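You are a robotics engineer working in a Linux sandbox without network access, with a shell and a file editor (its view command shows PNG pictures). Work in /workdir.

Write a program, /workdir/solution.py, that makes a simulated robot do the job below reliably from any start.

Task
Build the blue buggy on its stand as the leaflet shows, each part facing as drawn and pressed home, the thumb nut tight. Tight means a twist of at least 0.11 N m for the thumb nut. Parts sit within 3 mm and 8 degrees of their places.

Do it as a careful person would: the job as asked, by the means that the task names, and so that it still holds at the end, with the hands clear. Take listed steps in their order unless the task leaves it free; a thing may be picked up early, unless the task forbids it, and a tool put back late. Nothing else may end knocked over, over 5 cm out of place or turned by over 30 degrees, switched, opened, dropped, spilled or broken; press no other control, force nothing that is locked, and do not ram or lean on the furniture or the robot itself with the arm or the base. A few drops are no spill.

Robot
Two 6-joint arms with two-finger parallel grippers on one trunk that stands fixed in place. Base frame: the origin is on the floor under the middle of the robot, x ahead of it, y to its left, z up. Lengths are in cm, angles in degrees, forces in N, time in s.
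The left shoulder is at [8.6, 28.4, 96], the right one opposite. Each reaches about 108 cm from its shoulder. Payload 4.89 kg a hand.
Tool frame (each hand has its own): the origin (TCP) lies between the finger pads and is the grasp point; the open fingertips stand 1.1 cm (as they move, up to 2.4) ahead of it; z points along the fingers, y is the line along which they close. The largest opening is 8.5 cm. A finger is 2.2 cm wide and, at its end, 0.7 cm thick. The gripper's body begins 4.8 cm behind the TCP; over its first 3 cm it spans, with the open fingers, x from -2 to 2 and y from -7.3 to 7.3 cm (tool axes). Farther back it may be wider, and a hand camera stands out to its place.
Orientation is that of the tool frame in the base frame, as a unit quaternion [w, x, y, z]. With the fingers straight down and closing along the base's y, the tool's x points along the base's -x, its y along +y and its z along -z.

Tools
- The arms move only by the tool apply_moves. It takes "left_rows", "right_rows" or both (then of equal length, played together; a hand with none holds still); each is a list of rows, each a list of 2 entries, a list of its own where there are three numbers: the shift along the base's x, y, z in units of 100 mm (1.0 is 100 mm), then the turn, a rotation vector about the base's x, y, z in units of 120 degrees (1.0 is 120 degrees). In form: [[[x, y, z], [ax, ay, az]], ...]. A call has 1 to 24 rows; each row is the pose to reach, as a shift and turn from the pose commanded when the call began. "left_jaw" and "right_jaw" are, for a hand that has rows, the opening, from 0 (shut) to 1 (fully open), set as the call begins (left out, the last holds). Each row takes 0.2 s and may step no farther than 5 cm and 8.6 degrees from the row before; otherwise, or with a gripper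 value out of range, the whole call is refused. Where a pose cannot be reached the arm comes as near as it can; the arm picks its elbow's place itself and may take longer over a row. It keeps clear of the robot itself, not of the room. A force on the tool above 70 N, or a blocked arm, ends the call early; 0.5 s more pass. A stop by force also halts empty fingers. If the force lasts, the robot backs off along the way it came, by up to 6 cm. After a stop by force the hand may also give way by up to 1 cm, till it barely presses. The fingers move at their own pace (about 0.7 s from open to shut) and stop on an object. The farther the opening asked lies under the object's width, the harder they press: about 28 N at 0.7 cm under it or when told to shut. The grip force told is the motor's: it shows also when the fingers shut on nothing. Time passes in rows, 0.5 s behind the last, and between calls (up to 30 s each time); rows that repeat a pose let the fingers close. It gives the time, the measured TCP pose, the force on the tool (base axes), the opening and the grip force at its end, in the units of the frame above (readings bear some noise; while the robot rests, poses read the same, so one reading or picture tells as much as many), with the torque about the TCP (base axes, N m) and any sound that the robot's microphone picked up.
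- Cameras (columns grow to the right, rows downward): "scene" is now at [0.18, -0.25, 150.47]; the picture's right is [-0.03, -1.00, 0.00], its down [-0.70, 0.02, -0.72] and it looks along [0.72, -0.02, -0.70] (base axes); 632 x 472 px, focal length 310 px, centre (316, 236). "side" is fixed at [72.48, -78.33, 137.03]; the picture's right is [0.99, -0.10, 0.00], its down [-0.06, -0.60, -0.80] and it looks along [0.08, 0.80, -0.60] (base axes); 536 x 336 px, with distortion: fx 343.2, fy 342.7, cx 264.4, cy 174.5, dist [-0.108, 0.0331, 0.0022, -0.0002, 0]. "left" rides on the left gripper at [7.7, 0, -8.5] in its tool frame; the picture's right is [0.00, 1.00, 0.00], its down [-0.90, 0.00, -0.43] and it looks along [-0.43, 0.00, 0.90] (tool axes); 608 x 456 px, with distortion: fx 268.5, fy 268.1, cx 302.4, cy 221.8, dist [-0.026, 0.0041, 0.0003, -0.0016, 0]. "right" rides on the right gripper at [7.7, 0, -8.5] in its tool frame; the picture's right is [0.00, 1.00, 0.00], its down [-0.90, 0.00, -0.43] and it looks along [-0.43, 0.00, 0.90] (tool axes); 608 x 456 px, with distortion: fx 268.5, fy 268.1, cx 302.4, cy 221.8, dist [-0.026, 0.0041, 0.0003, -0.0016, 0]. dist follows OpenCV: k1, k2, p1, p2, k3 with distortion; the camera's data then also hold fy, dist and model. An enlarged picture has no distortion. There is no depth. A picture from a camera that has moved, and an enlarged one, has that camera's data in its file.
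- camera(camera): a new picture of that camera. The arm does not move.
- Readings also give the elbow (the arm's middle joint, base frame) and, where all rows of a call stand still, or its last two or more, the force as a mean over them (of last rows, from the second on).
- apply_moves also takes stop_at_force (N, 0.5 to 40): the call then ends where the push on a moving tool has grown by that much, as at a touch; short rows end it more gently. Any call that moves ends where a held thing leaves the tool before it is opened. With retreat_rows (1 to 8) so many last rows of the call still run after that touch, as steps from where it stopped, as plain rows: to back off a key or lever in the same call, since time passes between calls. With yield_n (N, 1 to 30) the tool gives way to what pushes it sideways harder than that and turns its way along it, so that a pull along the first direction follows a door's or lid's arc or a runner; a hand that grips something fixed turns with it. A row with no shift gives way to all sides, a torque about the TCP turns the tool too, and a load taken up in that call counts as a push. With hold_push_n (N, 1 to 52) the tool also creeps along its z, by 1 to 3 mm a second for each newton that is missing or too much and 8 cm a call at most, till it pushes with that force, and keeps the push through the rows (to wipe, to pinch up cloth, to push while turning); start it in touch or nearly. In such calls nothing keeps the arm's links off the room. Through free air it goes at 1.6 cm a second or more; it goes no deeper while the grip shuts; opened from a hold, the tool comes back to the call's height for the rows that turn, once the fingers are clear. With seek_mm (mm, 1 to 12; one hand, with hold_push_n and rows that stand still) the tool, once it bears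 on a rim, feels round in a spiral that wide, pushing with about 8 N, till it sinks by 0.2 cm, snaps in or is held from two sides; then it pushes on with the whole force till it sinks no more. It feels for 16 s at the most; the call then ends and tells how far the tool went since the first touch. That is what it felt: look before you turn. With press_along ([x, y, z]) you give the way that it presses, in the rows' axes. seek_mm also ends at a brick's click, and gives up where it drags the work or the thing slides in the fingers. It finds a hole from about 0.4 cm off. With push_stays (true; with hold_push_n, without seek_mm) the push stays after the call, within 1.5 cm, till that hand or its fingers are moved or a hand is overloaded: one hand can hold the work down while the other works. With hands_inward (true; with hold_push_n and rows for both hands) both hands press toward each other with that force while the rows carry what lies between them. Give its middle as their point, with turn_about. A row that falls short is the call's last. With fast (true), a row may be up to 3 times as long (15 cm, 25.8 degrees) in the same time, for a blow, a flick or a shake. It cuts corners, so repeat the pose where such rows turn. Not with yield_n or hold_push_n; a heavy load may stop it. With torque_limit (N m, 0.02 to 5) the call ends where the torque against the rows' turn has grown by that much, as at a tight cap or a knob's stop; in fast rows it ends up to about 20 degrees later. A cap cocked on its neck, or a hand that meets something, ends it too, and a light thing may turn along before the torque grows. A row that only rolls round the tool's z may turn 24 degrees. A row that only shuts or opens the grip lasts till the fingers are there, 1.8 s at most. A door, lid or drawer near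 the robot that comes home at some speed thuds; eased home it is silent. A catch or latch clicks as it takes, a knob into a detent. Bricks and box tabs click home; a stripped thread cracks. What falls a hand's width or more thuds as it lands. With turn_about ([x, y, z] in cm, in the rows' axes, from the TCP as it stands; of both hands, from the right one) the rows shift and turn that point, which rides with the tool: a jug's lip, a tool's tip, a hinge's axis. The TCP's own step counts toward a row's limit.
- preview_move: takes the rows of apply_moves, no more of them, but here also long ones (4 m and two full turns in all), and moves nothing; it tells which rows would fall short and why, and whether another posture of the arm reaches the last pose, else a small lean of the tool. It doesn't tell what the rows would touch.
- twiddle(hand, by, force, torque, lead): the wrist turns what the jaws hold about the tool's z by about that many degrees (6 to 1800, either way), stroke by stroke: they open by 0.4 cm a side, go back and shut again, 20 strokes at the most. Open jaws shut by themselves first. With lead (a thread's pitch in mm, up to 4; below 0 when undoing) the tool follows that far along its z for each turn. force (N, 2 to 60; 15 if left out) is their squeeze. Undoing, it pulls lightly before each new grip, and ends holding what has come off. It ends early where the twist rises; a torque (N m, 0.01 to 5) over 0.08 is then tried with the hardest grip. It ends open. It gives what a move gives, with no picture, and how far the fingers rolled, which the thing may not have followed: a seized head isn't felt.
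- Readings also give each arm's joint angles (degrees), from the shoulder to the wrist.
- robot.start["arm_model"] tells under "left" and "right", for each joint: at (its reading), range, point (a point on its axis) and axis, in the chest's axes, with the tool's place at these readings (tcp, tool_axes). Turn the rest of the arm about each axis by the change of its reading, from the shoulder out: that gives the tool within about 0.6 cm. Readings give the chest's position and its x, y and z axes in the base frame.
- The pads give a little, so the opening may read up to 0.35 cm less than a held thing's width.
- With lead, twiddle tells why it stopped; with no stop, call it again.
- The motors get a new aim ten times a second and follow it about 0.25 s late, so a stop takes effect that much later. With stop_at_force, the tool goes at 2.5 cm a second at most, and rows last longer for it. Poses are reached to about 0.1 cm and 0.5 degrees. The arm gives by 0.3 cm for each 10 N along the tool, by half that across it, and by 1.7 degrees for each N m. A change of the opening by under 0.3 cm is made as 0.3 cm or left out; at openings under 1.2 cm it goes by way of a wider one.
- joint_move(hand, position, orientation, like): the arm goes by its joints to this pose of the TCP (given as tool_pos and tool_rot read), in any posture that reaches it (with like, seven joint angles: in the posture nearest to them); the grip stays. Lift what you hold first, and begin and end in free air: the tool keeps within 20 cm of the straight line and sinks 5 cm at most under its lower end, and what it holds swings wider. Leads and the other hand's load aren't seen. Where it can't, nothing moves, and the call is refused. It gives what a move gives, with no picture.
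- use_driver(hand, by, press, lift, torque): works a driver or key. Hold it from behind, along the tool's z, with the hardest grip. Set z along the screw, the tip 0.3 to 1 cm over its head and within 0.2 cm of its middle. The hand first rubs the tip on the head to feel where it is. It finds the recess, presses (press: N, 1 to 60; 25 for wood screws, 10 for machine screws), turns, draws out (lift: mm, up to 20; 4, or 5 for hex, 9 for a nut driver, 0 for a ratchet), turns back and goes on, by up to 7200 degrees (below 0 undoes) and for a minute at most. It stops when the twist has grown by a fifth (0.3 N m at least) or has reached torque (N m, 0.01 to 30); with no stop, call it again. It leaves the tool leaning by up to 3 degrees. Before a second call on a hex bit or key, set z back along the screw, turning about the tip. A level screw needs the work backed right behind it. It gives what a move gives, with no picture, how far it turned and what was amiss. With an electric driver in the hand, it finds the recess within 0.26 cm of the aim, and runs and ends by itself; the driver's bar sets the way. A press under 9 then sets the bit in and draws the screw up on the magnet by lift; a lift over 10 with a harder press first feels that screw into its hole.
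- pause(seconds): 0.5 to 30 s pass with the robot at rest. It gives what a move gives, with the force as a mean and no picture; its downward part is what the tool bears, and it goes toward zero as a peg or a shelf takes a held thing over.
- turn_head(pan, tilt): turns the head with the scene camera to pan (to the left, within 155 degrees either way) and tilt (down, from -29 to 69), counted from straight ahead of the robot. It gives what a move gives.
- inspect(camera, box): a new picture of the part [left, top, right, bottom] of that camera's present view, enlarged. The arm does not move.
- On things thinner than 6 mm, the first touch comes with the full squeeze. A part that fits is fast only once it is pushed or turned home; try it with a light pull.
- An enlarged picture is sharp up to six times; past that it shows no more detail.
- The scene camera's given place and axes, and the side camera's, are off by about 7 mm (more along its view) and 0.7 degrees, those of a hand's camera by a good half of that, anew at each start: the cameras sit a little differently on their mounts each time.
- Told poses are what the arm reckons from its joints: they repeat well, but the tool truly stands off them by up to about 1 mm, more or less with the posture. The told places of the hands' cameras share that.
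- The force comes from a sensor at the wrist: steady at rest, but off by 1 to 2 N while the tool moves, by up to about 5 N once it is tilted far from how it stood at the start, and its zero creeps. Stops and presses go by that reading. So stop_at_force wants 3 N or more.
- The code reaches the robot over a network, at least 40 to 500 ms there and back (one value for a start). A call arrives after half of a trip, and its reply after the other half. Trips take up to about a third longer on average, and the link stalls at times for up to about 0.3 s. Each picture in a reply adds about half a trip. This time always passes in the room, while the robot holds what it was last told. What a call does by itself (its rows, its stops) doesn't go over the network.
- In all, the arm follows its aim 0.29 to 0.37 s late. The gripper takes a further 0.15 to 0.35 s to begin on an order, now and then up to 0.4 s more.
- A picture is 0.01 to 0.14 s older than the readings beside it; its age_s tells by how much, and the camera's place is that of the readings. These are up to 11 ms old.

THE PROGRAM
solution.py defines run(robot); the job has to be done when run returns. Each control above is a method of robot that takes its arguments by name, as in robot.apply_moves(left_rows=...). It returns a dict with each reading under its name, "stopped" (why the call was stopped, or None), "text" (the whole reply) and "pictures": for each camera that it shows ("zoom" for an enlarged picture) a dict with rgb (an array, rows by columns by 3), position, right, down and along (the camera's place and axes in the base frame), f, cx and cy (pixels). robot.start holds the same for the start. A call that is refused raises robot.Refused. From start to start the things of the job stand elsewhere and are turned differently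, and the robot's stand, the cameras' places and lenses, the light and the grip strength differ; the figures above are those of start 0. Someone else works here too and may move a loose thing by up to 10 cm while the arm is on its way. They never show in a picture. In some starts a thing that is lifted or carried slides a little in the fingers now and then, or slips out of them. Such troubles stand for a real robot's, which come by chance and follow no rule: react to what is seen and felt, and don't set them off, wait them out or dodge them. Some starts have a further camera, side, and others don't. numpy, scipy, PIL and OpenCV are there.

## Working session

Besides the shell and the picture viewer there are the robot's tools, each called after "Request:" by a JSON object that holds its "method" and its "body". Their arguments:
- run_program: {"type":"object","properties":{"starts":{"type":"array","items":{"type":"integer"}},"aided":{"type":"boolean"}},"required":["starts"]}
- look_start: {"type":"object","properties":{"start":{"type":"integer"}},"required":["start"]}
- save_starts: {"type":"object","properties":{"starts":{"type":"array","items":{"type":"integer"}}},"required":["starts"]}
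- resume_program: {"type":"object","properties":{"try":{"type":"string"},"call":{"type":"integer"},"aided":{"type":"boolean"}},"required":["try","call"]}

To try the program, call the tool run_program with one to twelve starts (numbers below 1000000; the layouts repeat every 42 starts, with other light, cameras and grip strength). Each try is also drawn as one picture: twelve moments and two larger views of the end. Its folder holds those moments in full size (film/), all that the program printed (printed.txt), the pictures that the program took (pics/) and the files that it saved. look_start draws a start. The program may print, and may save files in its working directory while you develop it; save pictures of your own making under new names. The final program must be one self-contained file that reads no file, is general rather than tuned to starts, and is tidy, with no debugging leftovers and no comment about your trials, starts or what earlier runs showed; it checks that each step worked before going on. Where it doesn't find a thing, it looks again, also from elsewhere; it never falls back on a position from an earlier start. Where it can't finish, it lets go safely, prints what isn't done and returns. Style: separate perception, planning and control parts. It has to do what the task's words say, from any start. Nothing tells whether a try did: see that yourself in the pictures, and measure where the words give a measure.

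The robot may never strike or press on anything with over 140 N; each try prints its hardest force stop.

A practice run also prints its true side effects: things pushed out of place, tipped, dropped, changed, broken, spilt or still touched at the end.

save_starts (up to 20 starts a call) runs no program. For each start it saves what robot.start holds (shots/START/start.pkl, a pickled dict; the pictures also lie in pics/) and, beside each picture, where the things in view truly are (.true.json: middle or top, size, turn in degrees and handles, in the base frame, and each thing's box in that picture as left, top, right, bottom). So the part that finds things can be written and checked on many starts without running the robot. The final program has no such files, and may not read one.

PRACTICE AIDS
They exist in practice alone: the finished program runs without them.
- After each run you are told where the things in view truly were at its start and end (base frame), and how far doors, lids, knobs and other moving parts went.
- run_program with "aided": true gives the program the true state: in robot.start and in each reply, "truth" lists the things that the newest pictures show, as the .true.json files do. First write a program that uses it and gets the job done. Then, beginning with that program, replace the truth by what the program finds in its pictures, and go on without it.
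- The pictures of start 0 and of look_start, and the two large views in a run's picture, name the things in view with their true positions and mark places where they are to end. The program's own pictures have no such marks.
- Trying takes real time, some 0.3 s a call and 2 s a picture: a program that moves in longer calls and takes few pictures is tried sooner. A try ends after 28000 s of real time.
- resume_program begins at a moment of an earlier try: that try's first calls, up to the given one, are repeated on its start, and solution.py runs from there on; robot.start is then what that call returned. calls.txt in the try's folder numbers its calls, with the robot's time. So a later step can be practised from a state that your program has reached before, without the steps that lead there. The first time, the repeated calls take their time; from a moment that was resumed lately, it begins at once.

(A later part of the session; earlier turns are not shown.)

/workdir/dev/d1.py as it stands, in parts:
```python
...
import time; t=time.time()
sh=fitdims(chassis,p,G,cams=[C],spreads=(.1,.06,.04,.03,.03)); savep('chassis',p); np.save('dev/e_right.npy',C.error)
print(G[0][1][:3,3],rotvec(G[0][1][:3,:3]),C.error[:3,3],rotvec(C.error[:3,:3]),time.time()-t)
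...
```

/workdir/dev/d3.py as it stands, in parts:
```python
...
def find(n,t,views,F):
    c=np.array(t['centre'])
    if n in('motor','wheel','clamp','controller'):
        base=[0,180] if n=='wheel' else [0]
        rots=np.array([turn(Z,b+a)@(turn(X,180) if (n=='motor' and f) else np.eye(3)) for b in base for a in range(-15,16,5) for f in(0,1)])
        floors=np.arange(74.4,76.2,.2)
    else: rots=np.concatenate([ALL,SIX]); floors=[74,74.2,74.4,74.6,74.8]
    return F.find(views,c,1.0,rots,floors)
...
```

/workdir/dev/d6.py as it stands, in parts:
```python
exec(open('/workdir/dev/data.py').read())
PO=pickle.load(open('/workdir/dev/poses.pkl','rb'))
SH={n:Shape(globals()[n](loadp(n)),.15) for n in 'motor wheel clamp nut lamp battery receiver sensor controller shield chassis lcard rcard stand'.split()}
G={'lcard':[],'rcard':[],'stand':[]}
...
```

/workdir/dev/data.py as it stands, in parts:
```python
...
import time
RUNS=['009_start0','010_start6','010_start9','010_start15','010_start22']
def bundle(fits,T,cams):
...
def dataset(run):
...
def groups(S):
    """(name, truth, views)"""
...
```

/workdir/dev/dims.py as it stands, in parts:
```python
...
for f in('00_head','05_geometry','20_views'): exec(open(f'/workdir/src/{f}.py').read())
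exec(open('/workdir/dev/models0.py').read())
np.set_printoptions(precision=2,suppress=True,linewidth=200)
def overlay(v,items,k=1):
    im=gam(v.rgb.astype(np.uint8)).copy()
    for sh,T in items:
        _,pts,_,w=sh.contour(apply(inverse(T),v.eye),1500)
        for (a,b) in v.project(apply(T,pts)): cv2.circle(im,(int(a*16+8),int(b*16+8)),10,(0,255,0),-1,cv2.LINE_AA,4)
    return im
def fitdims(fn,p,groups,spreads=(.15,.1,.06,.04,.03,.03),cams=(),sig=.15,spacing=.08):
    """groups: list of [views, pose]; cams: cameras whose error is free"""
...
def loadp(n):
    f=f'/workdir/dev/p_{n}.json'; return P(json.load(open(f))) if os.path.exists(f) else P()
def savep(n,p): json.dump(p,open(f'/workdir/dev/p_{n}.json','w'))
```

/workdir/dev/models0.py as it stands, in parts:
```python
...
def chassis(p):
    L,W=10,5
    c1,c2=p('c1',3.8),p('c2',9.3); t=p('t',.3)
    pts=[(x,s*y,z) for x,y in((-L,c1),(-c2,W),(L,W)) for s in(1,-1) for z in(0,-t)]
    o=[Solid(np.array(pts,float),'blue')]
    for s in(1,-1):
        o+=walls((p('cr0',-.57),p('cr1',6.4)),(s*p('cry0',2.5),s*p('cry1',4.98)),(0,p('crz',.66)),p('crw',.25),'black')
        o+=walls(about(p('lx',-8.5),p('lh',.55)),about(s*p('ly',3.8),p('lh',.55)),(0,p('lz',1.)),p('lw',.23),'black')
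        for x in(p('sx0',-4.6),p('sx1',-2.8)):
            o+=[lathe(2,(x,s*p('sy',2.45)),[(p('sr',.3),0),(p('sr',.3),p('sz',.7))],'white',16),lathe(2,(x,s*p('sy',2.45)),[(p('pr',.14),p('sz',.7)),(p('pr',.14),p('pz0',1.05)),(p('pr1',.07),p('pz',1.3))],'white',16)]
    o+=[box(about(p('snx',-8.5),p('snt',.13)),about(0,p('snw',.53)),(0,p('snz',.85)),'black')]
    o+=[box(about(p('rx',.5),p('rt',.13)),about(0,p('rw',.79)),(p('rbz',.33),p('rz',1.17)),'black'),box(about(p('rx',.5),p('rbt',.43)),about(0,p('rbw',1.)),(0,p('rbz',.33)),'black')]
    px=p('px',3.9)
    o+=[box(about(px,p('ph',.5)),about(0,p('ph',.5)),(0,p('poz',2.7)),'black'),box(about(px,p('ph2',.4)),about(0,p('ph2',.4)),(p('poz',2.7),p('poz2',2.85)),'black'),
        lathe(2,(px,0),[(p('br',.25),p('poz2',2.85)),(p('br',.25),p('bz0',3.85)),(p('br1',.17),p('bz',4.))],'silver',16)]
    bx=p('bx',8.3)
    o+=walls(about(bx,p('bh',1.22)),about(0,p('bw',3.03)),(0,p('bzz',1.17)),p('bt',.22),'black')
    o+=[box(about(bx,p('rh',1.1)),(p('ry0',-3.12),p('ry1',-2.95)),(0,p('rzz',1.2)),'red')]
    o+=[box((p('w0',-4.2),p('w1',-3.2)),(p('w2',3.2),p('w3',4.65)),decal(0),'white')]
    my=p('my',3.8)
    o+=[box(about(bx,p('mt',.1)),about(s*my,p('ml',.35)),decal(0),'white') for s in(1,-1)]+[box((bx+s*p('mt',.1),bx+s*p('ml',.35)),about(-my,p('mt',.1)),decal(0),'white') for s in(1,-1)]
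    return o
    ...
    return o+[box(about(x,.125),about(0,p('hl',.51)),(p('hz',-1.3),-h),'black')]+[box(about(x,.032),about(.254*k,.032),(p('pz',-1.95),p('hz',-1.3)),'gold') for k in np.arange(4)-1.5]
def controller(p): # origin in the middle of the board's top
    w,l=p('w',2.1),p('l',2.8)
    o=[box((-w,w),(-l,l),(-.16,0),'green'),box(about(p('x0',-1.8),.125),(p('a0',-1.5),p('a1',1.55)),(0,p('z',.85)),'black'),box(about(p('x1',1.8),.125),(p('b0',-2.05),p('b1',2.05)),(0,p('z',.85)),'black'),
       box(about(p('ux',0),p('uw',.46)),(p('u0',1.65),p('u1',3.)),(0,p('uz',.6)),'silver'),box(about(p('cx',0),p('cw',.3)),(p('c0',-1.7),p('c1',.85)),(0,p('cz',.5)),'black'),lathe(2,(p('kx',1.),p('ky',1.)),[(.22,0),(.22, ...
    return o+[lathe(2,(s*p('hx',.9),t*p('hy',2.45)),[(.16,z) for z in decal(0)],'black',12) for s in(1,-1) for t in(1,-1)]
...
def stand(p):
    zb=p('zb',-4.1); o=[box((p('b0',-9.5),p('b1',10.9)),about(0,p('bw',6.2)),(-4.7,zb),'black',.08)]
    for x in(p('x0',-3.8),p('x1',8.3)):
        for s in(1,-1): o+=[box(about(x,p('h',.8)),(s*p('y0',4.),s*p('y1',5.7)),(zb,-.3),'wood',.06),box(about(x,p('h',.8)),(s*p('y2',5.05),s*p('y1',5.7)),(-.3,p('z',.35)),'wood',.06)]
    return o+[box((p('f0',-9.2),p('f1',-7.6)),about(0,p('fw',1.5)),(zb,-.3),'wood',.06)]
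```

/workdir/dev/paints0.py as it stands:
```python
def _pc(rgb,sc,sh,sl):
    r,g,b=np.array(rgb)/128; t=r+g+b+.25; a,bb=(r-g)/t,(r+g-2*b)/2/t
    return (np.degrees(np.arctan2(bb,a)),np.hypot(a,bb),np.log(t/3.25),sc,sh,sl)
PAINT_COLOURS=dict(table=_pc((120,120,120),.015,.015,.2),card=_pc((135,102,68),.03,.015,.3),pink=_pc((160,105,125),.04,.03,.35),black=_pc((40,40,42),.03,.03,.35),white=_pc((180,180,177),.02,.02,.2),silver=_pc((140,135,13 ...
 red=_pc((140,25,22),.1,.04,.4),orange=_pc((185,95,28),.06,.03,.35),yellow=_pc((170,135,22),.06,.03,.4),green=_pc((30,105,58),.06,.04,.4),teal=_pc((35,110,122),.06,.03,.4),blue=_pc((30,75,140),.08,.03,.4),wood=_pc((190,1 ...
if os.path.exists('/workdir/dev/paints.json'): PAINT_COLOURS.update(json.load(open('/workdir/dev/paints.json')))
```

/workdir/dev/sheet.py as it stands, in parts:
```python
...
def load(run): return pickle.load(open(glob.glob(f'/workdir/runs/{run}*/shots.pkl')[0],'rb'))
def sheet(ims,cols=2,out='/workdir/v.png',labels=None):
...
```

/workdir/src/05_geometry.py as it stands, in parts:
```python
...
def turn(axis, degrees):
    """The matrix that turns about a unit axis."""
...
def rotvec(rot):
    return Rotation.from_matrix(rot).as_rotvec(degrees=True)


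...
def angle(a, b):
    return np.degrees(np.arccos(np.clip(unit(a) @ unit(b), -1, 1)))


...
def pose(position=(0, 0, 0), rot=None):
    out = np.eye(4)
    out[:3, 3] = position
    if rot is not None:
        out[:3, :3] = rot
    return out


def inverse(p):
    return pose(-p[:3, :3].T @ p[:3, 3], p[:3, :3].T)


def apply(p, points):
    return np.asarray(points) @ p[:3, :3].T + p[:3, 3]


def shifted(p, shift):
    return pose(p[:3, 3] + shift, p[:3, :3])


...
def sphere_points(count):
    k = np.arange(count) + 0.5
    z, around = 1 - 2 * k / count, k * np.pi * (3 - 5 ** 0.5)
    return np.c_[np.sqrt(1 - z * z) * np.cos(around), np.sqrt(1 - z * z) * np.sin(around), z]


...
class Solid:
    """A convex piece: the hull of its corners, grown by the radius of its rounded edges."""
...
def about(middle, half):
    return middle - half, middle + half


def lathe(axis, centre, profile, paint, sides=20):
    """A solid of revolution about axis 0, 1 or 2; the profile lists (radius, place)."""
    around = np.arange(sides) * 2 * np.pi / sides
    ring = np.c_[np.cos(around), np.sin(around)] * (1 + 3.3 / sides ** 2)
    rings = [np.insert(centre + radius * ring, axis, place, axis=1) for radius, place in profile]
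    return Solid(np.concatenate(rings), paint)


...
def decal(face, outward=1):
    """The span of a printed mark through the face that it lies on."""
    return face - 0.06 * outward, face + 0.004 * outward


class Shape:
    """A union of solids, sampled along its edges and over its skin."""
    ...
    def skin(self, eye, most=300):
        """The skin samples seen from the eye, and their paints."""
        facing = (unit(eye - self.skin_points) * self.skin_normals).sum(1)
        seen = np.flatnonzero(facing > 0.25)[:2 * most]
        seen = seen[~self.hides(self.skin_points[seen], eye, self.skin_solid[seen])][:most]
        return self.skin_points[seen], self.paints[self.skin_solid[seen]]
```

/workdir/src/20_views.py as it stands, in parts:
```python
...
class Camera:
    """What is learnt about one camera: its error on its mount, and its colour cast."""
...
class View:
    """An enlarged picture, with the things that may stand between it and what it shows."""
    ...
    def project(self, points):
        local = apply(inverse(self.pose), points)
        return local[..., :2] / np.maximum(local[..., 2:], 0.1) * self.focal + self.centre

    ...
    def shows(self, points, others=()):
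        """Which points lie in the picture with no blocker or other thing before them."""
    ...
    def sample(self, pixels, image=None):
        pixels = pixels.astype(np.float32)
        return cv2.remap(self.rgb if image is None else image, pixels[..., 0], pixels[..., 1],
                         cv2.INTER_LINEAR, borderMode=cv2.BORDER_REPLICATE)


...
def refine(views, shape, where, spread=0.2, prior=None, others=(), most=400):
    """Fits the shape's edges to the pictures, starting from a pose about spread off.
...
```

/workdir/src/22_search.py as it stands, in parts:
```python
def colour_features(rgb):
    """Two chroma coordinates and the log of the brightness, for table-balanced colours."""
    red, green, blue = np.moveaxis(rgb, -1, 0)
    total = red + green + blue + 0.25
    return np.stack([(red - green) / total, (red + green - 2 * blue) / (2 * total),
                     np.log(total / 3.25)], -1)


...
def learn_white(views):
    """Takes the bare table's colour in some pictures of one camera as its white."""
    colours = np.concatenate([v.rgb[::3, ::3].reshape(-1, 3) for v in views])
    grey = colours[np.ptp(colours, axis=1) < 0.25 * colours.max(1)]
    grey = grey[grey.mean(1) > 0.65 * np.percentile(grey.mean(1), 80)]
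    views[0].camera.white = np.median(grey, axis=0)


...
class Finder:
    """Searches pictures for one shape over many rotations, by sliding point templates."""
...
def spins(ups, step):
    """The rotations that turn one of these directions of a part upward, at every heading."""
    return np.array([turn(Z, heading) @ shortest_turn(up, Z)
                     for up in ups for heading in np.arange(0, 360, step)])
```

View /workdir/v.png

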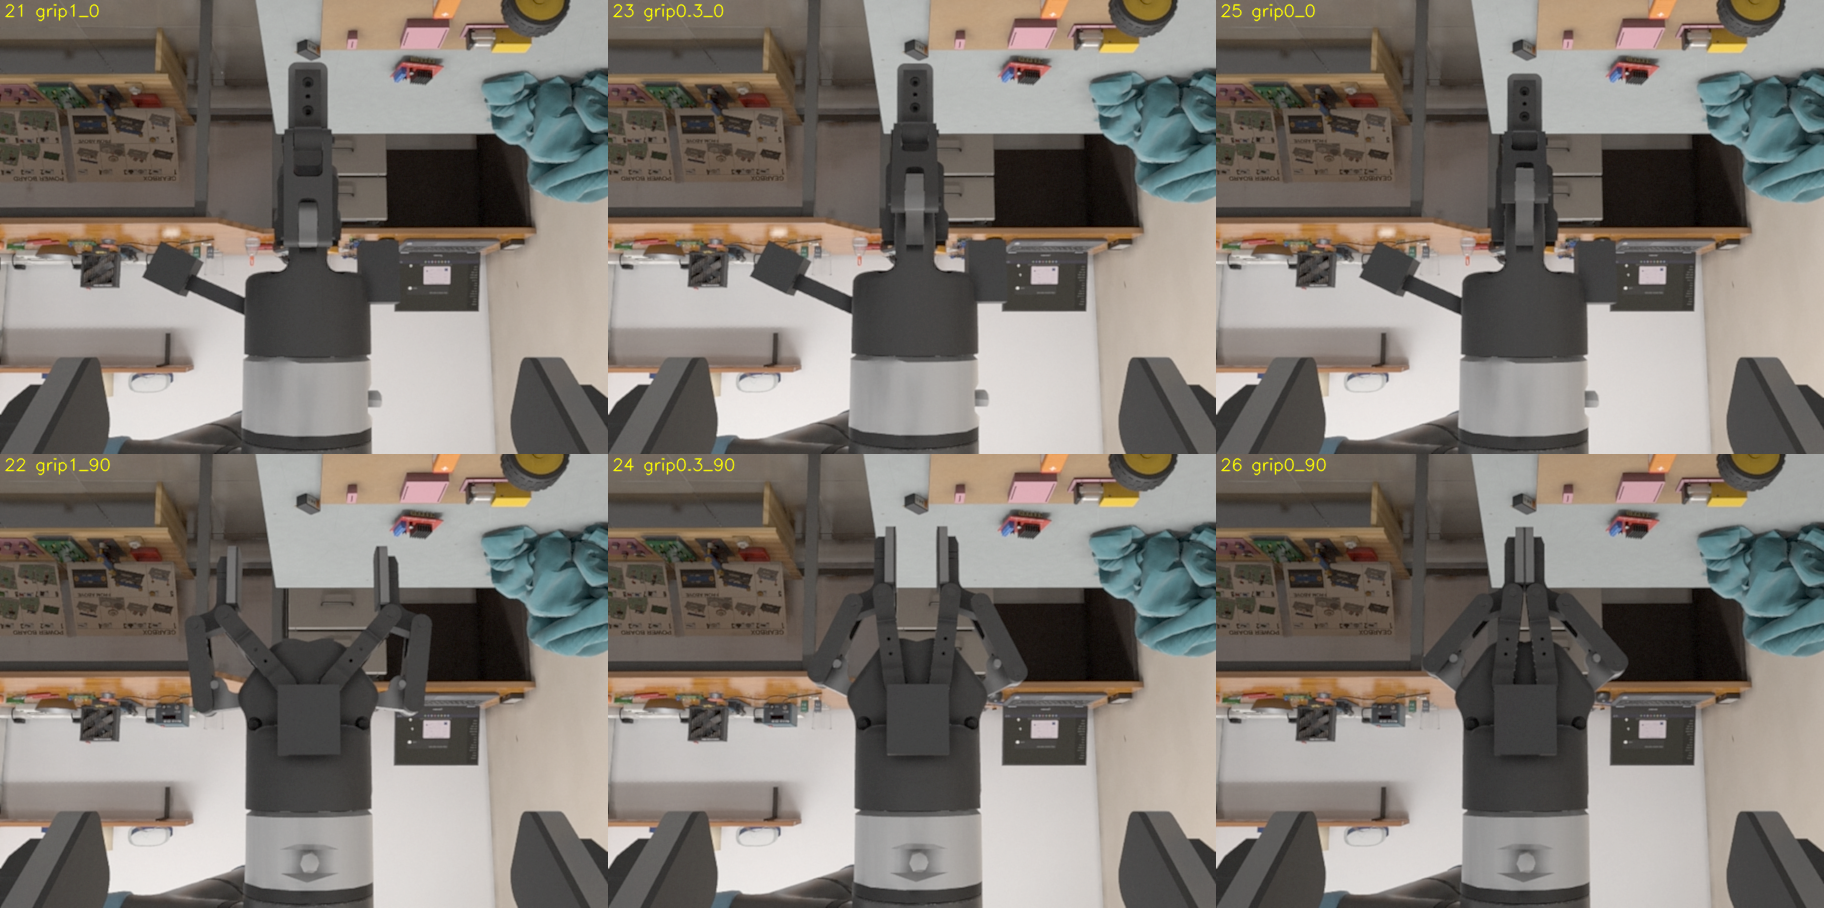

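```bash
cd /workdir && cat > dev/d7.py <<'EOF'
exec(open('/workdir/dev/data.py').read())
PO=pickle.load(open('/workdir/dev/poses.pkl','rb'))
for n,u in(('lcard',dict(s0=-1.72,s1=-.92,t0=-.9,t1=-.3,mz=1.1,cx=-.6,cw=1.6)),('rcard',dict(mz=1.1)),('stand',dict(x1=9.0))):
    p=loadp(n); p.update(u); savep(n,p)
SH={n:Shape(globals()[n](loadp(n)),.15) for n in 'motor wheel clamp nut lamp battery receiver sensor controller shield chassis lcard rcard stand'.split()}
PO['010_start6','rcard']=shifted(PO['010_start6','rcard'],turn(Z,-7)@[1.4,0,0])
G={}; col={}; F=Finder(SH['battery'],.2)
for run in RUNS:
    S,C,T=dataset(run); gr=groups(S)
    if run=='010_start6': PO[run,'rcard']=refine([s['v'] for s in S if s['hand']=='right' and s['name'][:4]=='card'],SH['rcard'],PO[run,'rcard'],.3).pose
    for i,(n,t,views) in enumerate(gr):
        if n=='battery':
            f=F.find(views,np.array(t['centre']),1,np.concatenate([spins(sphere_points(90),15),spins([X,-X,Z,-Z],10)]),[74,74.3,74.6]); PO[run,i]=f.pose; print(f.edges,f.paint,f.pose[2,:3])
    things=[(SH[n],PO[run,i]) for i,(n,t,views) in enumerate(gr)]+[(SH['chassis'],T),(SH['stand'],T),(SH['lcard'],PO[run,'lcard']),(SH['rcard'],PO[run,'rcard'])]
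    for i,(n,t,views) in enumerate(gr):
        for v in views: v.blockers=things[:i]+things[i+1:]
        G.setdefault(n,[]).append([views,PO[run,i],(run,i)])
    for s in S:
        if s['name']=='scene': continue
        v=View(s['pic'],s['v'].camera); ok=np.ones(v.rgb.shape[:2],bool)
        for i,(sh,W) in enumerate(things):
            pts,pa=sh.skin(apply(inverse(W),v.eye),400); pts=apply(W,pts); m=v.shows(pts,things[:i]+things[i+1:])
            if s['name'][:2] in('ch','ca'): m&=v.project(pts)[:,1]<300
            if m.any():
                c=colour_features(v.sample(v.project(pts[m])[None])[0]/v.camera.white)
                for k in np.unique(pa[m]): col.setdefault(PAINTS[k],[]).append(c[pa[m]==k][:60])
        g=np.stack(np.meshgrid(np.arange(63,95,.7),np.arange(-40,40,.7),[74]),-1).reshape(-1,3); m=v.shows(g,things)&v.shows(g+[.7,0,0],things)&v.shows(g-[.7,0,0],things)&(v.project(g)[:,1]<300)&(g[:,0]>T[0,3]-16)
        if m.any(): col.setdefault('table',[]).append(np.random.permutation(colour_features(v.sample(v.project(g[m])[None])[0]/v.camera.white))[:200])
out={}
for k,c in col.items():
    c=np.concatenate(c); med=np.median(c,0); hue=np.degrees(np.arctan2(med[1],med[0])); L=c@turn(Z,hue); q=np.percentile(L,[5,16,50,84,95],axis=0)
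    print(k.ljust(7),len(c),'hue %.0f'%hue,'chroma',q[:,0],'across',q[:,1],'light',q[:,2],'| old',np.round(PAINT_COLOURS[k],2))
ims=[]
for n in('motor','wheel','battery','shield','controller'):
    p=loadp(n); g=[x[:2] for x in G[n]]
    sh=fitdims(globals()[n],p,g,spreads=(.1,.06,.04,.03,.03),spacing=.1); savep(n,p)
    for x,y in zip(G[n],g): PO[x[2]]=y[1]
    print([np.round(x[1][2,3],2).item() for x in g])
    if n in('wheel','battery'): ims+=[overlay(v,[(sh,g[k][1])]) for k,v in zip((0,1,4),(g[0][0][0],g[1][0][2],g[4][0][1]))]
pickle.dump(PO,open('/workdir/dev/poses.pkl','wb')); sheet(ims,3)
for n,i in(('motor',0),('wheel',1),('motor',7),('clamp',8),('wheel',9),('controller',11),('sensor',12)):
    print(n,[apply(inverse(PO[r,'rcard' if i<7 else 'lcard']),PO[r,i][:3,3]).round(2).tolist() for r in RUNS])
EOF
time python3 dev/d7.py
```

```text
0.5923527853552939 0.778347146250581 [ 1.    0.04 -0.04]
0.5573467565086827 0.7854568846217574 [ 1.   -0.01 -0.05]
0.5962468226417437 0.7886764486752855 [ 1.   -0.01 -0.03]
0.5542112698247111 0.8049858078436857 [1.   0.01 0.03]
0.5535384230150207 0.6578630918080915 [ 1.   -0.01 -0.04]
black   20052 hue 30 chroma [-0.14 -0.05  0.01  0.07  0.15] across [-0.09 -0.02 -0.    0.02  0.07] light [-1.84 -1.61 -1.19 -0.77 -0.52] | old [-90.     0.01  -0.99   0.03   0.03   0.35]
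white   11057 hue 48 chroma [0.01 0.02 0.02 0.04 0.08] across [-0.01 -0.   -0.    0.    0.01] light [-0.52 -0.25  0.29  0.49  0.55] | old [90.    0.01  0.31  0.02  0.02  0.2 ]
yellow  6751 hue 70 chroma [0.23 0.28 0.34 0.37 0.39] across [-0.04 -0.02 -0.    0.01  0.02] light [-0.98 -0.77 -0.41  0.07  0.16] | old [74.99  0.38 -0.15  0.06  0.03  0.4 ]
red     5100 hue 30 chroma [0.14 0.29 0.48 0.55 0.6 ] across [-0.02 -0.02 -0.01  0.01  0.03] light [-1.16 -0.98 -0.61 -0.3  -0.03] | old [27.75  0.59 -0.64  0.1   0.04  0.4 ]
orange  3414 hue 49 chroma [0.16 0.28 0.35 0.38 0.4 ] across [-0.02 -0.01 -0.    0.01  0.01] light [-1.02 -0.9  -0.55  0.04  0.13] | old [51.22  0.42 -0.2   0.06  0.03  0.35]
gold    691 hue 61 chroma [0.05 0.12 0.23 0.36 0.39] across [-0.08 -0.05 -0.01  0.01  0.02] light [-1.35 -1.1  -0.64 -0.32 -0.03] | old [67.34  0.27 -0.13  0.06  0.03  0.4 ]
silver  2592 hue 62 chroma [-0.05 -0.    0.03  0.13  0.17] across [-0.05 -0.02 -0.01  0.05  0.18] light [-0.99 -0.81 -0.45  0.08  0.37] | old [56.31  0.02  0.05  0.3   0.3   3.  ]
teal    2257 hue -149 chroma [0.05 0.13 0.2  0.25 0.28] across [-0.02 -0.01 -0.    0.    0.01] light [-1.12 -0.82 -0.4  -0.23 -0.13] | old [-146.58    0.3    -0.33    0.06    0.03    0.4 ]
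blue    4497 hue -114 chroma [0.09 0.18 0.25 0.29 0.3 ] across [-0.02 -0.01 -0.    0.02  0.06] light [-0.9  -0.64 -0.38 -0.21 -0.05] | old [-117.22    0.36   -0.41    0.08    0.03    0.4 ]
wood    1803 hue 58 chroma [0.08 0.14 0.16 0.17 0.18] across [-0.01 -0.01 -0.    0.    0.01] light [-1.17 -0.89 -0.53 -0.03  0.25] | old [60.26  0.17  0.13  0.03  0.02  0.3 ]
card    12432 hue 52 chroma [0.13 0.15 0.15 0.16 0.17] across [-0.01 -0.   -0.    0.    0.01] light [-0.88 -0.51 -0.26 -0.14 -0.08] | old [56.84  0.18 -0.21  0.03  0.02  0.3 ]
pink    1502 hue 20 chroma [0.11 0.12 0.13 0.15 0.17] across [-0.01 -0.01 -0.    0.02  0.06] light [-1.04 -0.81 -0.25  0.13  0.2 ] | old [7.77 0.13 0.01 0.04 0.03 0.35]
table   16207 hue -150 chroma [-0.01 -0.    0.    0.    0.01] across [-0. -0. -0.  0.  0.] light [-0.54 -0.27 -0.05  0.08  0.15] | old [ 0.    0.   -0.06  0.02  0.02  0.2 ]
green   2917 hue 164 chroma [0.03 0.08 0.17 0.26 0.29] across [-0.08 -0.02  0.    0.02  0.04] light [-1.18 -0.94 -0.64 -0.43 -0.21] | old [172.78   0.34  -0.61   0.06   0.04   0.4 ]
motor w=0.957 h=1.033 g0=-2.612 g1=1.094 c0=-4.808 cw=0.743 ch=1.019 s0=-5.032 sw=0.820 sh=0.290 e0=-5.310 e1=-4.817 ew=0.753 eh=1.009 r=0.267 y1=-2.130 r1=0.157 y2=-2.262 | match 0.59 rms 0.011
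[75.72, 75.72, 75.7, 75.7, 75.71, 75.65, 75.76, 75.71, 75.69, 75.64]
wheel w=1.078 r0=2.580 r=2.794 w1=0.788 ri=2.116 d=0.926 rr=2.107 hr=0.590 hy=1.097 | match 0.53 rms 0.013
[77.35, 77.41, 77.33, 77.34, 77.35, 77.34, 77.45, 77.38, 77.35, 77.29]
battery w=0.955 l=2.783 h=1.383 cw=0.961? c0=-2.803 c1=-2.485? c2=0.135? c3=1.412 ly=0.006 ll=2.209 lz=0.004 lh=0.806 gx=0.351 gy=0.802 gw=0.201 m=2.002 | match 0.62 rms 0.011
[75.55, 75.56, 75.53, 75.62, 75.57]
shield w=2.098 l=2.594 hx=-0.000 hw=1.094 h0=-0.416 h1=1.622 hz=1.079 tw=1.247 t0=-2.370 t1=-1.733 tz0=0.687 t2=-1.839 tz=0.976 kx=1.005 ky=-1.071 kz=0.705 px=1.886 a=-0.008 z0=-0.314? z1=-1.019? b=0.003 | match 0.58 rms 0.011
[74.98, 75.31, 75.3, 75.36, 76.15]
controller w=2.112 l=2.813 x0=-1.927 a0=-1.604 a1=1.576 z=0.921 x1=1.883 b0=-2.090 b1=2.083 ux=-0.004 uw=0.485 u0=1.628 u1=3.000 uz=0.679 cx=0.006 cw=0.310 c0=-1.685 c1=0.875 cz=0.596 kx=1.064 ky=1.000 kz=0.537 hx=0.905 hy=2.459 | match 0.61 rms 0.011
[75.87, 75.84, 75.79, 75.85, 75.77]
motor [[8.97, -5.24, 1.76], [8.98, -5.28, 1.76], [9.02, -5.26, 1.72], [8.99, -5.16, 1.75], [9.01, -5.26, 1.74]]
wheel [[6.98, 4.51, 3.41], [7.0, 4.47, 3.42], [7.0, 4.46, 3.38], [6.94, 4.57, 3.49], [6.99, 4.48, 3.4]]
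motor [[8.99, 5.29, 1.73], [9.0, 5.26, 1.75], [9.03, 5.26, 1.66], [9.0, 5.27, 1.71], [9.02, 5.28, 1.74]]
clamp [[-8.22, 3.53, 1.79], [-8.19, 3.54, 1.75], [-8.21, 3.52, 1.8], [-8.2, 3.51, 1.79], [-8.18, 3.55, 1.8]]
wheel [[6.99, -4.47, 3.41], [7.0, -4.48, 3.38], [7.0, -4.49, 3.37], [7.0, -4.47, 3.39], [6.99, -4.48, 3.4]]
controller [[-0.81, 5.02, 1.86], [-0.81, 5.02, 1.87], [-0.79, 5.0, 1.82], [-0.81, 5.02, 1.86], [-0.78, 5.05, 1.87]]
sensor [[0.72, -9.18, 1.8], [-1.59, -6.97, 2.04], [-2.13, -1.81, 2.01], [-0.85, -4.49, 3.0], [4.02, -11.16, 1.16]]
real	0m27.201s
user	0m46.633s
sys	0m0.974s
```

View /workdir/v.png

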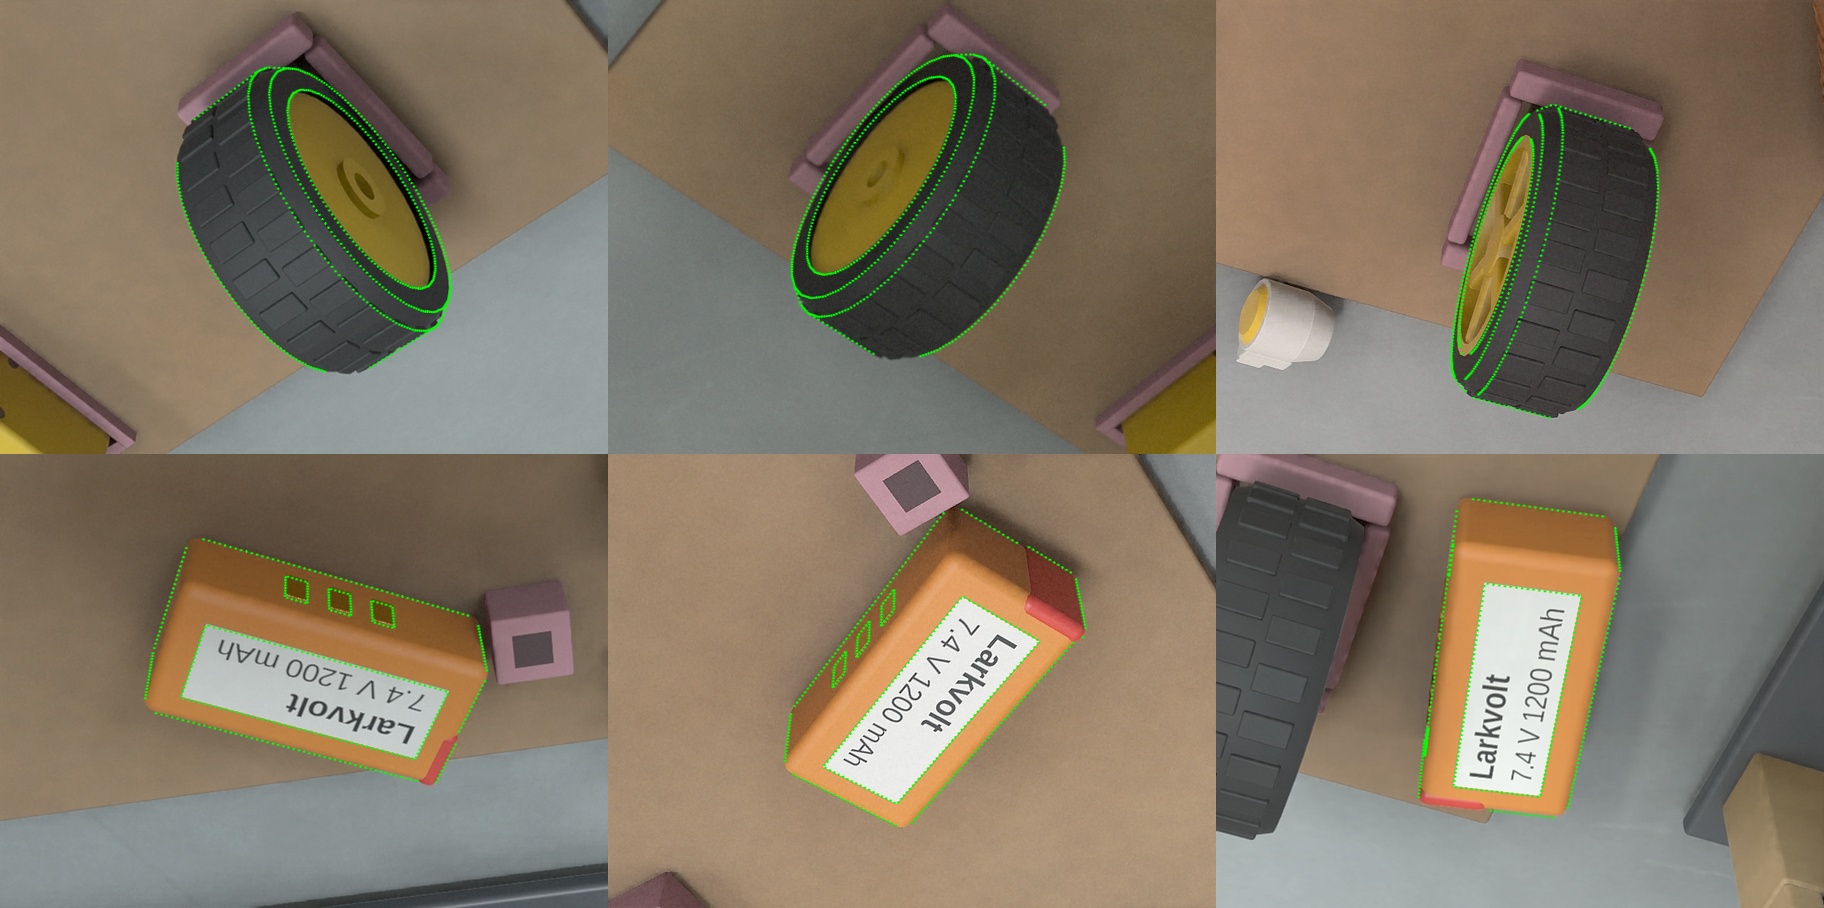

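```bash
cd /workdir && cat > dev/d8.py <<'EOF'
exec(open('/workdir/dev/data.py').read())
PO=pickle.load(open('/workdir/dev/poses.pkl','rb'))
SH={n:Shape(globals()[n](loadp(n)),.15) for n in 'lcard rcard'.split()}
G={}
for run in RUNS:
    S,C,T=dataset(run); gr=groups(S)
    for i,(n,t,views) in enumerate(gr):
        for v in views: v.blockers=[(SH[k],PO[run,k]) for k in SH]
        if n=='wheel' and (PO[run,i][1,1]>0)!=(i<7): PO[run,i]=PO[run,i]@pose(rot=turn(X,180))
        G.setdefault(n,[]).append([views,PO[run,i]])
def wheel(p):
    w=p('w',1.08); r0,r,w1,rr,d=p('r0',2.57),p('r',2.79),p('w1',.78),p('ri',2.1),p('d',.8)
    o=[lathe(1,(0,0),[(r0,-w),(r,-w1),(r,w1-.1)],'black',32),lathe(1,(0,0),[(p('rr',2.1),z) for z in decal(-w,-1)],'yellow',32),lathe(1,(0,0),[(rr+.05,w1-.2),(rr+.05,d)],'yellow',32),
       lathe(1,(0,0),[(p('hr',.55),d),(p('hr',.55),p('hy',1.05))],'yellow',16),lathe(1,(0,0),[(.27,z) for z in decal(p('hy',1.05))],'gold',12)]
    ring=lathe(1,(0,0),[(rr,w1-.12),(r-.002,w1-.12),(r-.002,w1),(r0,w),(rr,w)],'black',32).corners.reshape(5,32,3)
    return o+[Solid(ring[:,[k,(k+1)%32]].reshape(-1,3),'black') for k in range(32)]
p=P(); g=G['wheel']; sh=fitdims(wheel,p,g,spreads=(.12,.1,.06,.04,.03,.03),spacing=.1)
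ims=[overlay(v,[(sh,g[k][1])]) for k,v in zip((0,1,4),(g[0][0][0],g[1][0][2],g[4][0][1]))]
print([rotvec(x[1][:3,:3]) for x in g][:2],[np.round(angle(x[1][:3,1],Z),1) for x in g])
m0=motor
for r in(.05,.08,.12,.16):
    def motor(p):
        o=m0(p); o[0]=box((p['g0'],p['g1']),about(0,p['w']),about(0,p['h']),'yellow',r); return o
    p=loadp('motor'); p['h']=1.1; g=[list(x) for x in G['motor']]; sh=fitdims(motor,p,g,spreads=(.06,.04,.03,.03),spacing=.1); print(np.mean([x[1][2,3] for x in g]))
S=load('005'); c=Camera(); c.error=np.load('dev/e_right.npy'); 
sh=Shape(m0(loadp('motor')),.1); vs=[View(S[k]['pic'],c) for k in(12,13)]; learn_white([View(S[k]['pic'],c) for k in(17,18,28,29)])
t=[t for t in S[12]['truth'] if 'motor' in t['name'] and t['centre'][1]<0][0]
f=Finder(sh,.2).find(vs,np.array(t['centre']),1,np.array([turn(Z,a) for a in range(-10,11,3)]),[74.6])
ims+=[overlay(v,[(sh,f.pose)]) for v in vs]
sheet(ims,3)
EOF
time python3 dev/d8.py
```

```text
wheel w=1.078 r0=2.580 r=2.795 w1=0.779 ri=2.080 d=0.944 rr=2.126 hr=0.594 hy=1.095 | match 0.55 rms 0.012
[array([  -0.03, -178.14,    0.05]), array([179.54,  -1.46,  -0.41])] [np.float64(90.0), np.float64(89.5), np.float64(90.1), np.float64(89.8), np.float64(90.0), np.float64(90.1), np.float64(89.9), np.float64(89.9), np.float64(89.9), np.float64(89.8)]
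motor w=0.950 h=1.033 g0=-2.612 g1=1.084 c0=-4.810 cw=0.743 ch=1.021 s0=-5.036 sw=0.818 sh=0.290 e0=-5.313 e1=-4.821 ew=0.753 eh=1.009 r=0.267 y1=-2.127 r1=0.156 y2=-2.260 | match 0.59 rms 0.011
75.68987897481503
motor w=0.957 h=1.034 g0=-2.612 g1=1.094 c0=-4.809 cw=0.743 ch=1.019 s0=-5.033 sw=0.820 sh=0.290 e0=-5.311 e1=-4.817 ew=0.753 eh=1.009 r=0.267 y1=-2.129 r1=0.156 y2=-2.262 | match 0.59 rms 0.011
75.69904606846558
motor w=0.947 h=1.102 g0=-2.611 g1=1.085 c0=-4.814 cw=0.745 ch=1.020 s0=-5.040 sw=0.818 sh=0.289 e0=-5.315 e1=-4.827 ew=0.754 eh=1.009 r=0.268 y1=-2.120 r1=0.157 y2=-2.256 | match 0.64 rms 0.010
75.67943033400823
motor w=0.954 h=1.108 g0=-2.610 g1=1.096 c0=-4.811 cw=0.745 ch=1.017 s0=-5.038 sw=0.819 sh=0.289 e0=-5.313 e1=-4.825 ew=0.754 eh=1.008 r=0.269 y1=-2.121 r1=0.158 y2=-2.259 | match 0.65 rms 0.010
75.6874172512499
real	0m5.691s
user	0m8.981s
sys	0m0.797s
```

View /workdir/v.png

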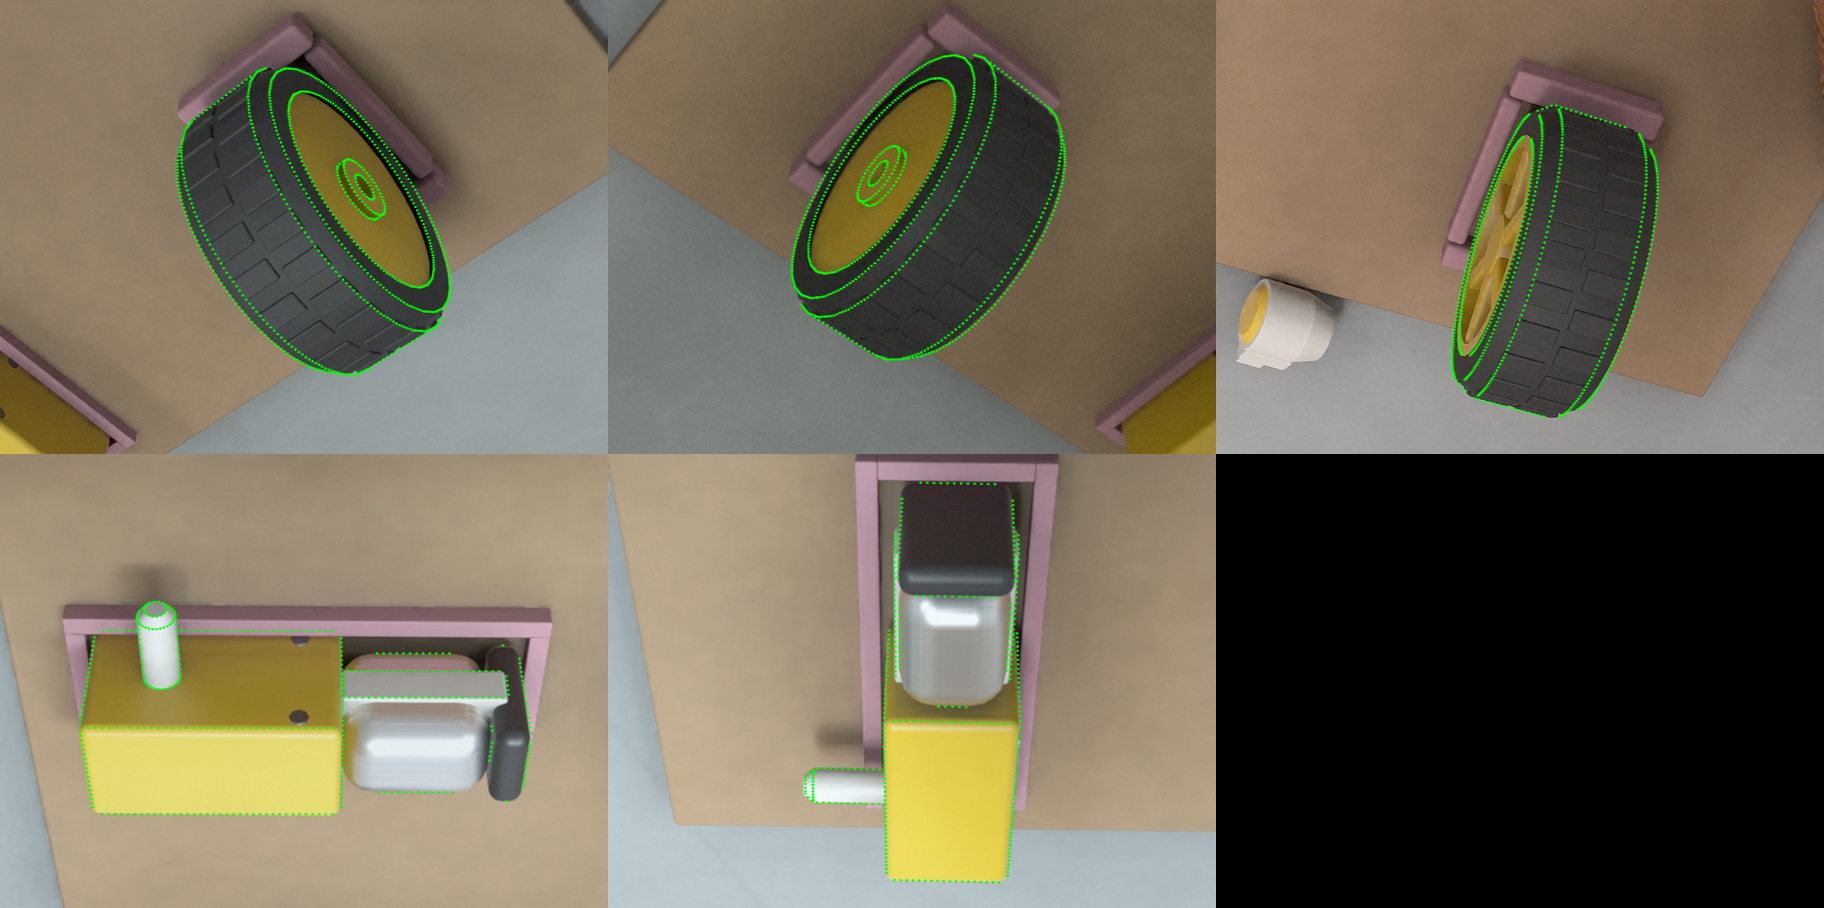

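```bash
cd /workdir && python3 - <<'EOF'
import pickle,json,numpy as np
s=pickle.load(open('shots/0/start.pkl','rb'))
print([k for k in s]); print(s['arm_model']['right']); print({k:v for k,v in s['pictures']['right'].items() if k!='rgb'})
print(json.load(open('dev/p_chassis.json')))
EOF
cat runs/009_start0/calls.txt | head -12; tail -3 runs/009_start0/calls.txt; ls runs/009_start0
```

```text
['stopped', 'text', 'clock', 'left_tool_pos', 'left_tool_rot', 'left_ft_force', 'left_moment', 'left_finger_gap', 'left_grasp_force', 'left_joint angles', 'left_elbow', 'right_tool_pos', 'right_tool_rot', 'right_ft_force', 'right_moment', 'right_finger_gap', 'right_grasp_force', 'right_joint angles', 'right_elbow', 'chest position', 'chest axes', 'head pan, tilt', 'pictures', 'arm_model']
{'at': [10.02, 11.06, 0.0, 94.35, 105.46, 90.01, 10.12], 'range': [[-170.0, 170.0], [-95.0, 112.0], [0.0, 0.0], [2.0, 164.0], [-66.0, 273.0], [-170.0, 170.0], [-175.0, 175.0]], 'point': [[6.0, -42.0, 0.0], [3.6, -28.41, 0.0], [3.6, -28.41, 0.0], [13.91, -39.89, 41.71], [51.12, -33.31, 31.29], [48.91, -20.81, 31.29], [58.77, -19.07, 21.3]], 'axis': [[0.0, 0.0, 1.0], [-0.1741, 0.9847, 0.0], [0.0, 0.0, 0.0], [-0.1741, 0.9847, 0.0], [0.1741, -0.9847, 0.0], [-0.9847, -0.1741, -0.0007], [0.0007, -0.0001, -1.0]], 'slides': [False, False, False, False, False, False, False], 'tcp': [58.78, -19.07, 7.09], 'tool_axes': [[-1.0, 0.0017, -0.0007], [0.0017, 1.0, -0.0001], [0.0007, -0.0001, -1.0]]}
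{'position': array([ 51.03, -19.08, 111.52]), 'right': array([ 0.e+00,  1.e+00, -3.e-04]), 'down': array([9.023e-01, 1.000e-04, 4.311e-01]), 'along': array([ 4.311e-01, -2.000e-04, -9.023e-01]), 'f': 268.5, 'cx': 302.4, 'cy': 221.8, 'fy': 268.1, 'dist': array([-0.026 ,  0.0041,  0.0003, -0.0016,  0.    ]), 'model': 'radial', 'age_s': 0.04}
{'c1': 3.804575328260043, 'c2': 9.305636265374073, 't': 0.31261625652842295, 'cr0': -0.5742062347043289, 'cr1': 6.401983204504479, 'cry0': 2.532583050834534, 'cry1': 4.988830903983229, 'crz': 0.6627399271866031, 'crw': 0.23040542597660113, 'lx': -8.508289337119443, 'lh': 0.5651823743196511, 'ly': 3.81275188150642, 'lz': 0.9863830157895335, 'lw': 0.24011395849137562, 'sx0': -4.602984724632313, 'sx1': -2.797676196376559, 'sy': 2.459068988812279, 'sr': 0.30105385877853086, 'sz': 0.7891313591312069, 'pr': 0.14443161031336918, 'pz0': 1.103580369915006, 'pr1': 0.07545593638359419, 'pz': 1.301700405492152, 'snx': -8.508632417456495, 'snt': 0.15448323191400448, 'snw': 0.5437963557859693, 'snz': 0.8310519040412441, 'rx': 0.5139482615395679, 'rt': 0.14431866496420623, 'rw': 0.7997386795235967, 'rbz': 0.27084036297947484, 'rz': 1.1298861398072741, 'rbt': 0.44717144504913553, 'rbw': 1.0003259900092079, 'px': 3.9138604198722513, 'ph': 0.4945783802245676, 'poz': 2.6621641503523783, 'ph2': 0.381600275865234, 'poz2': 2.8644207945357816, 'br': 0.25550594729204773, 'bz0': 3.844188435489685, 'br1': 0.15038701524866335, 'bz': 3.9910944593217517, 'bx': 8.319388528787167, 'bh': 1.2198741124102908, 'bw': 3.082934090388912, 'bzz': 1.169350147177494, 'bt': 0.2298120225364343, 'rh': 1.1057979290018118, 'ry0': -3.11795090484759, 'ry1': -2.8758889915535684, 'rzz': 1.1847567780547086, 'w0': -4.1937613404282565, 'w1': -3.2061815219220953, 'w2': 3.178868881423392, 'w3':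 4.652625110984951, 'my': 3.8083892025418504, 'mt': 0.11038702295238058, 'ml': 0.3711080265526971}
1 2.6 s apply_moves
2 5.8 s apply_moves
3 7.0 s turn_head
4 7.2 s camera
5 7.5 s inspect
6 7.8 s inspect
7 8.1 s inspect
8 13.0 s apply_moves
9 15.5 s apply_moves
10 16.5 s apply_moves
11 16.7 s inspect
12 21.6 s apply_moves
169 294.2 s apply_moves
170 294.3 s inspect
171 298.3 s apply_moves
calls.txt
film
film.png
pics
printed.txt
shots.pkl
solution.py
```

```bash
cd /workdir && python3 - <<'EOF'
s=open('dev/models0.py').read()
s=s.replace("(-c2,W),(L,W))","(-c2,W),(p('L1',9.8),W))")
s=s.replace("    my=p('my',3.8)","    o+=[box(about(bx,p('gx',.35)),about(k*.8,.2),decal(0),'gold') for k in(-1,0,1)]\n    my=p('my',3.8)")
open('dev/models0.py','w').write(s)
EOF
cat > dev/d9.py <<'EOF'
exec(open('/workdir/dev/data.py').read())
G=[];G2=[]
st=Shape(stand(loadp('stand')),.2)
ch=Shape(chassis(loadp('chassis')),.2)
for run in RUNS:
    S,C,T=dataset(run)
    for s in S:
        if s['name'][:3]=='ch_': s['v'].blockers=[(st,T)]; G.append([[s['v']],T])
    G2.append([[View(s['pic'],s['v'].camera,[(ch,T)]) for s in S if s['hand']!='scene'],T])
p=loadp('chassis'); sh=fitdims(chassis,p,G,spreads=(.15,.1,.06,.04,.03),spacing=.12)
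def stand2(p): return stand(p)+[box((p('r0',9.9),p('r1',10.6)),about(0,p('rw',1.5)),(-4,p('z',.35)),'wood',.06)]
p=loadp('stand'); s2=fitdims(stand2,p,G2,spreads=(.25,.15,.1,.06,.04,.03),spacing=.12,sig=.3)
S=load('005'); c=Camera(); c.error=np.load('dev/e_right.npy'); T=pose((78.3,5,78.7))
t=[t for t in S[12]['truth'] if 'wheel' in t['name']]; w=np.mean([x['centre'] for x in t],0); T=pose([78.3+5*round((w[0]-86)/5),5*round(w[1]/5),78.7])
ims=[]
for k in(2,5,8,1,4,3):
    v=View(S[k]['pic'],c); T1=refine([v],sh,T,.3).pose; ims.append(overlay(v,[(sh,T1),(s2,T1)]))
sheet(ims,3)
EOF
python3 dev/d9.py
```

```text
chassis c1=3.800 c2=9.310 t=0.314 cr0=-0.570 cr1=6.419 cry0=2.536 cry1=4.993 crz=0.673 crw=0.231 lx=-8.511 lh=0.567 ly=3.815 lz=0.988 lw=0.240 sx0=-4.601 sx1=-2.795 sy=2.460 sr=0.297 sz=0.788 pr=0.146 pz0=1.133 pr1=0.069? pz=1.299? snx=-8.511 snt=0.156 snw=0.544 snz=0.837 rx=0.523 rt=0.156 rw=0.796 rbz=0.281 rz=1.121 rbt=0.448 rbw=0.992 px=3.932 ph=0.487 poz=2.662? ph2=0.477 poz2=2.875 br=0.253 bz0=3.832 br1=0.153 bz=3.999 bx=8.340 bh=1.227 bw=3.088 bzz=1.170 bt=0.230 rh=1.119 ry0=-3.110 ry1=-2.891 rzz=1.202 w0=-4.186 w1=-3.202 w2=3.178 w3=4.651 my=3.817 mt=0.102 ml=0.374 L1=9.998 gx=0.355 | match 0.76 rms 0.011
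stand2 zb=-3.993 b0=-9.497? b1=10.868? bw=6.163 x0=-4.313? x1=9.105? h=0.791 y0=2.498? y1=5.788 y2=5.071 z=0.282 f0=-9.175? f1=-7.041? fw=1.490 r0=9.875? r1=10.261? rw=1.423? | match 0.49 rms 0.029
```

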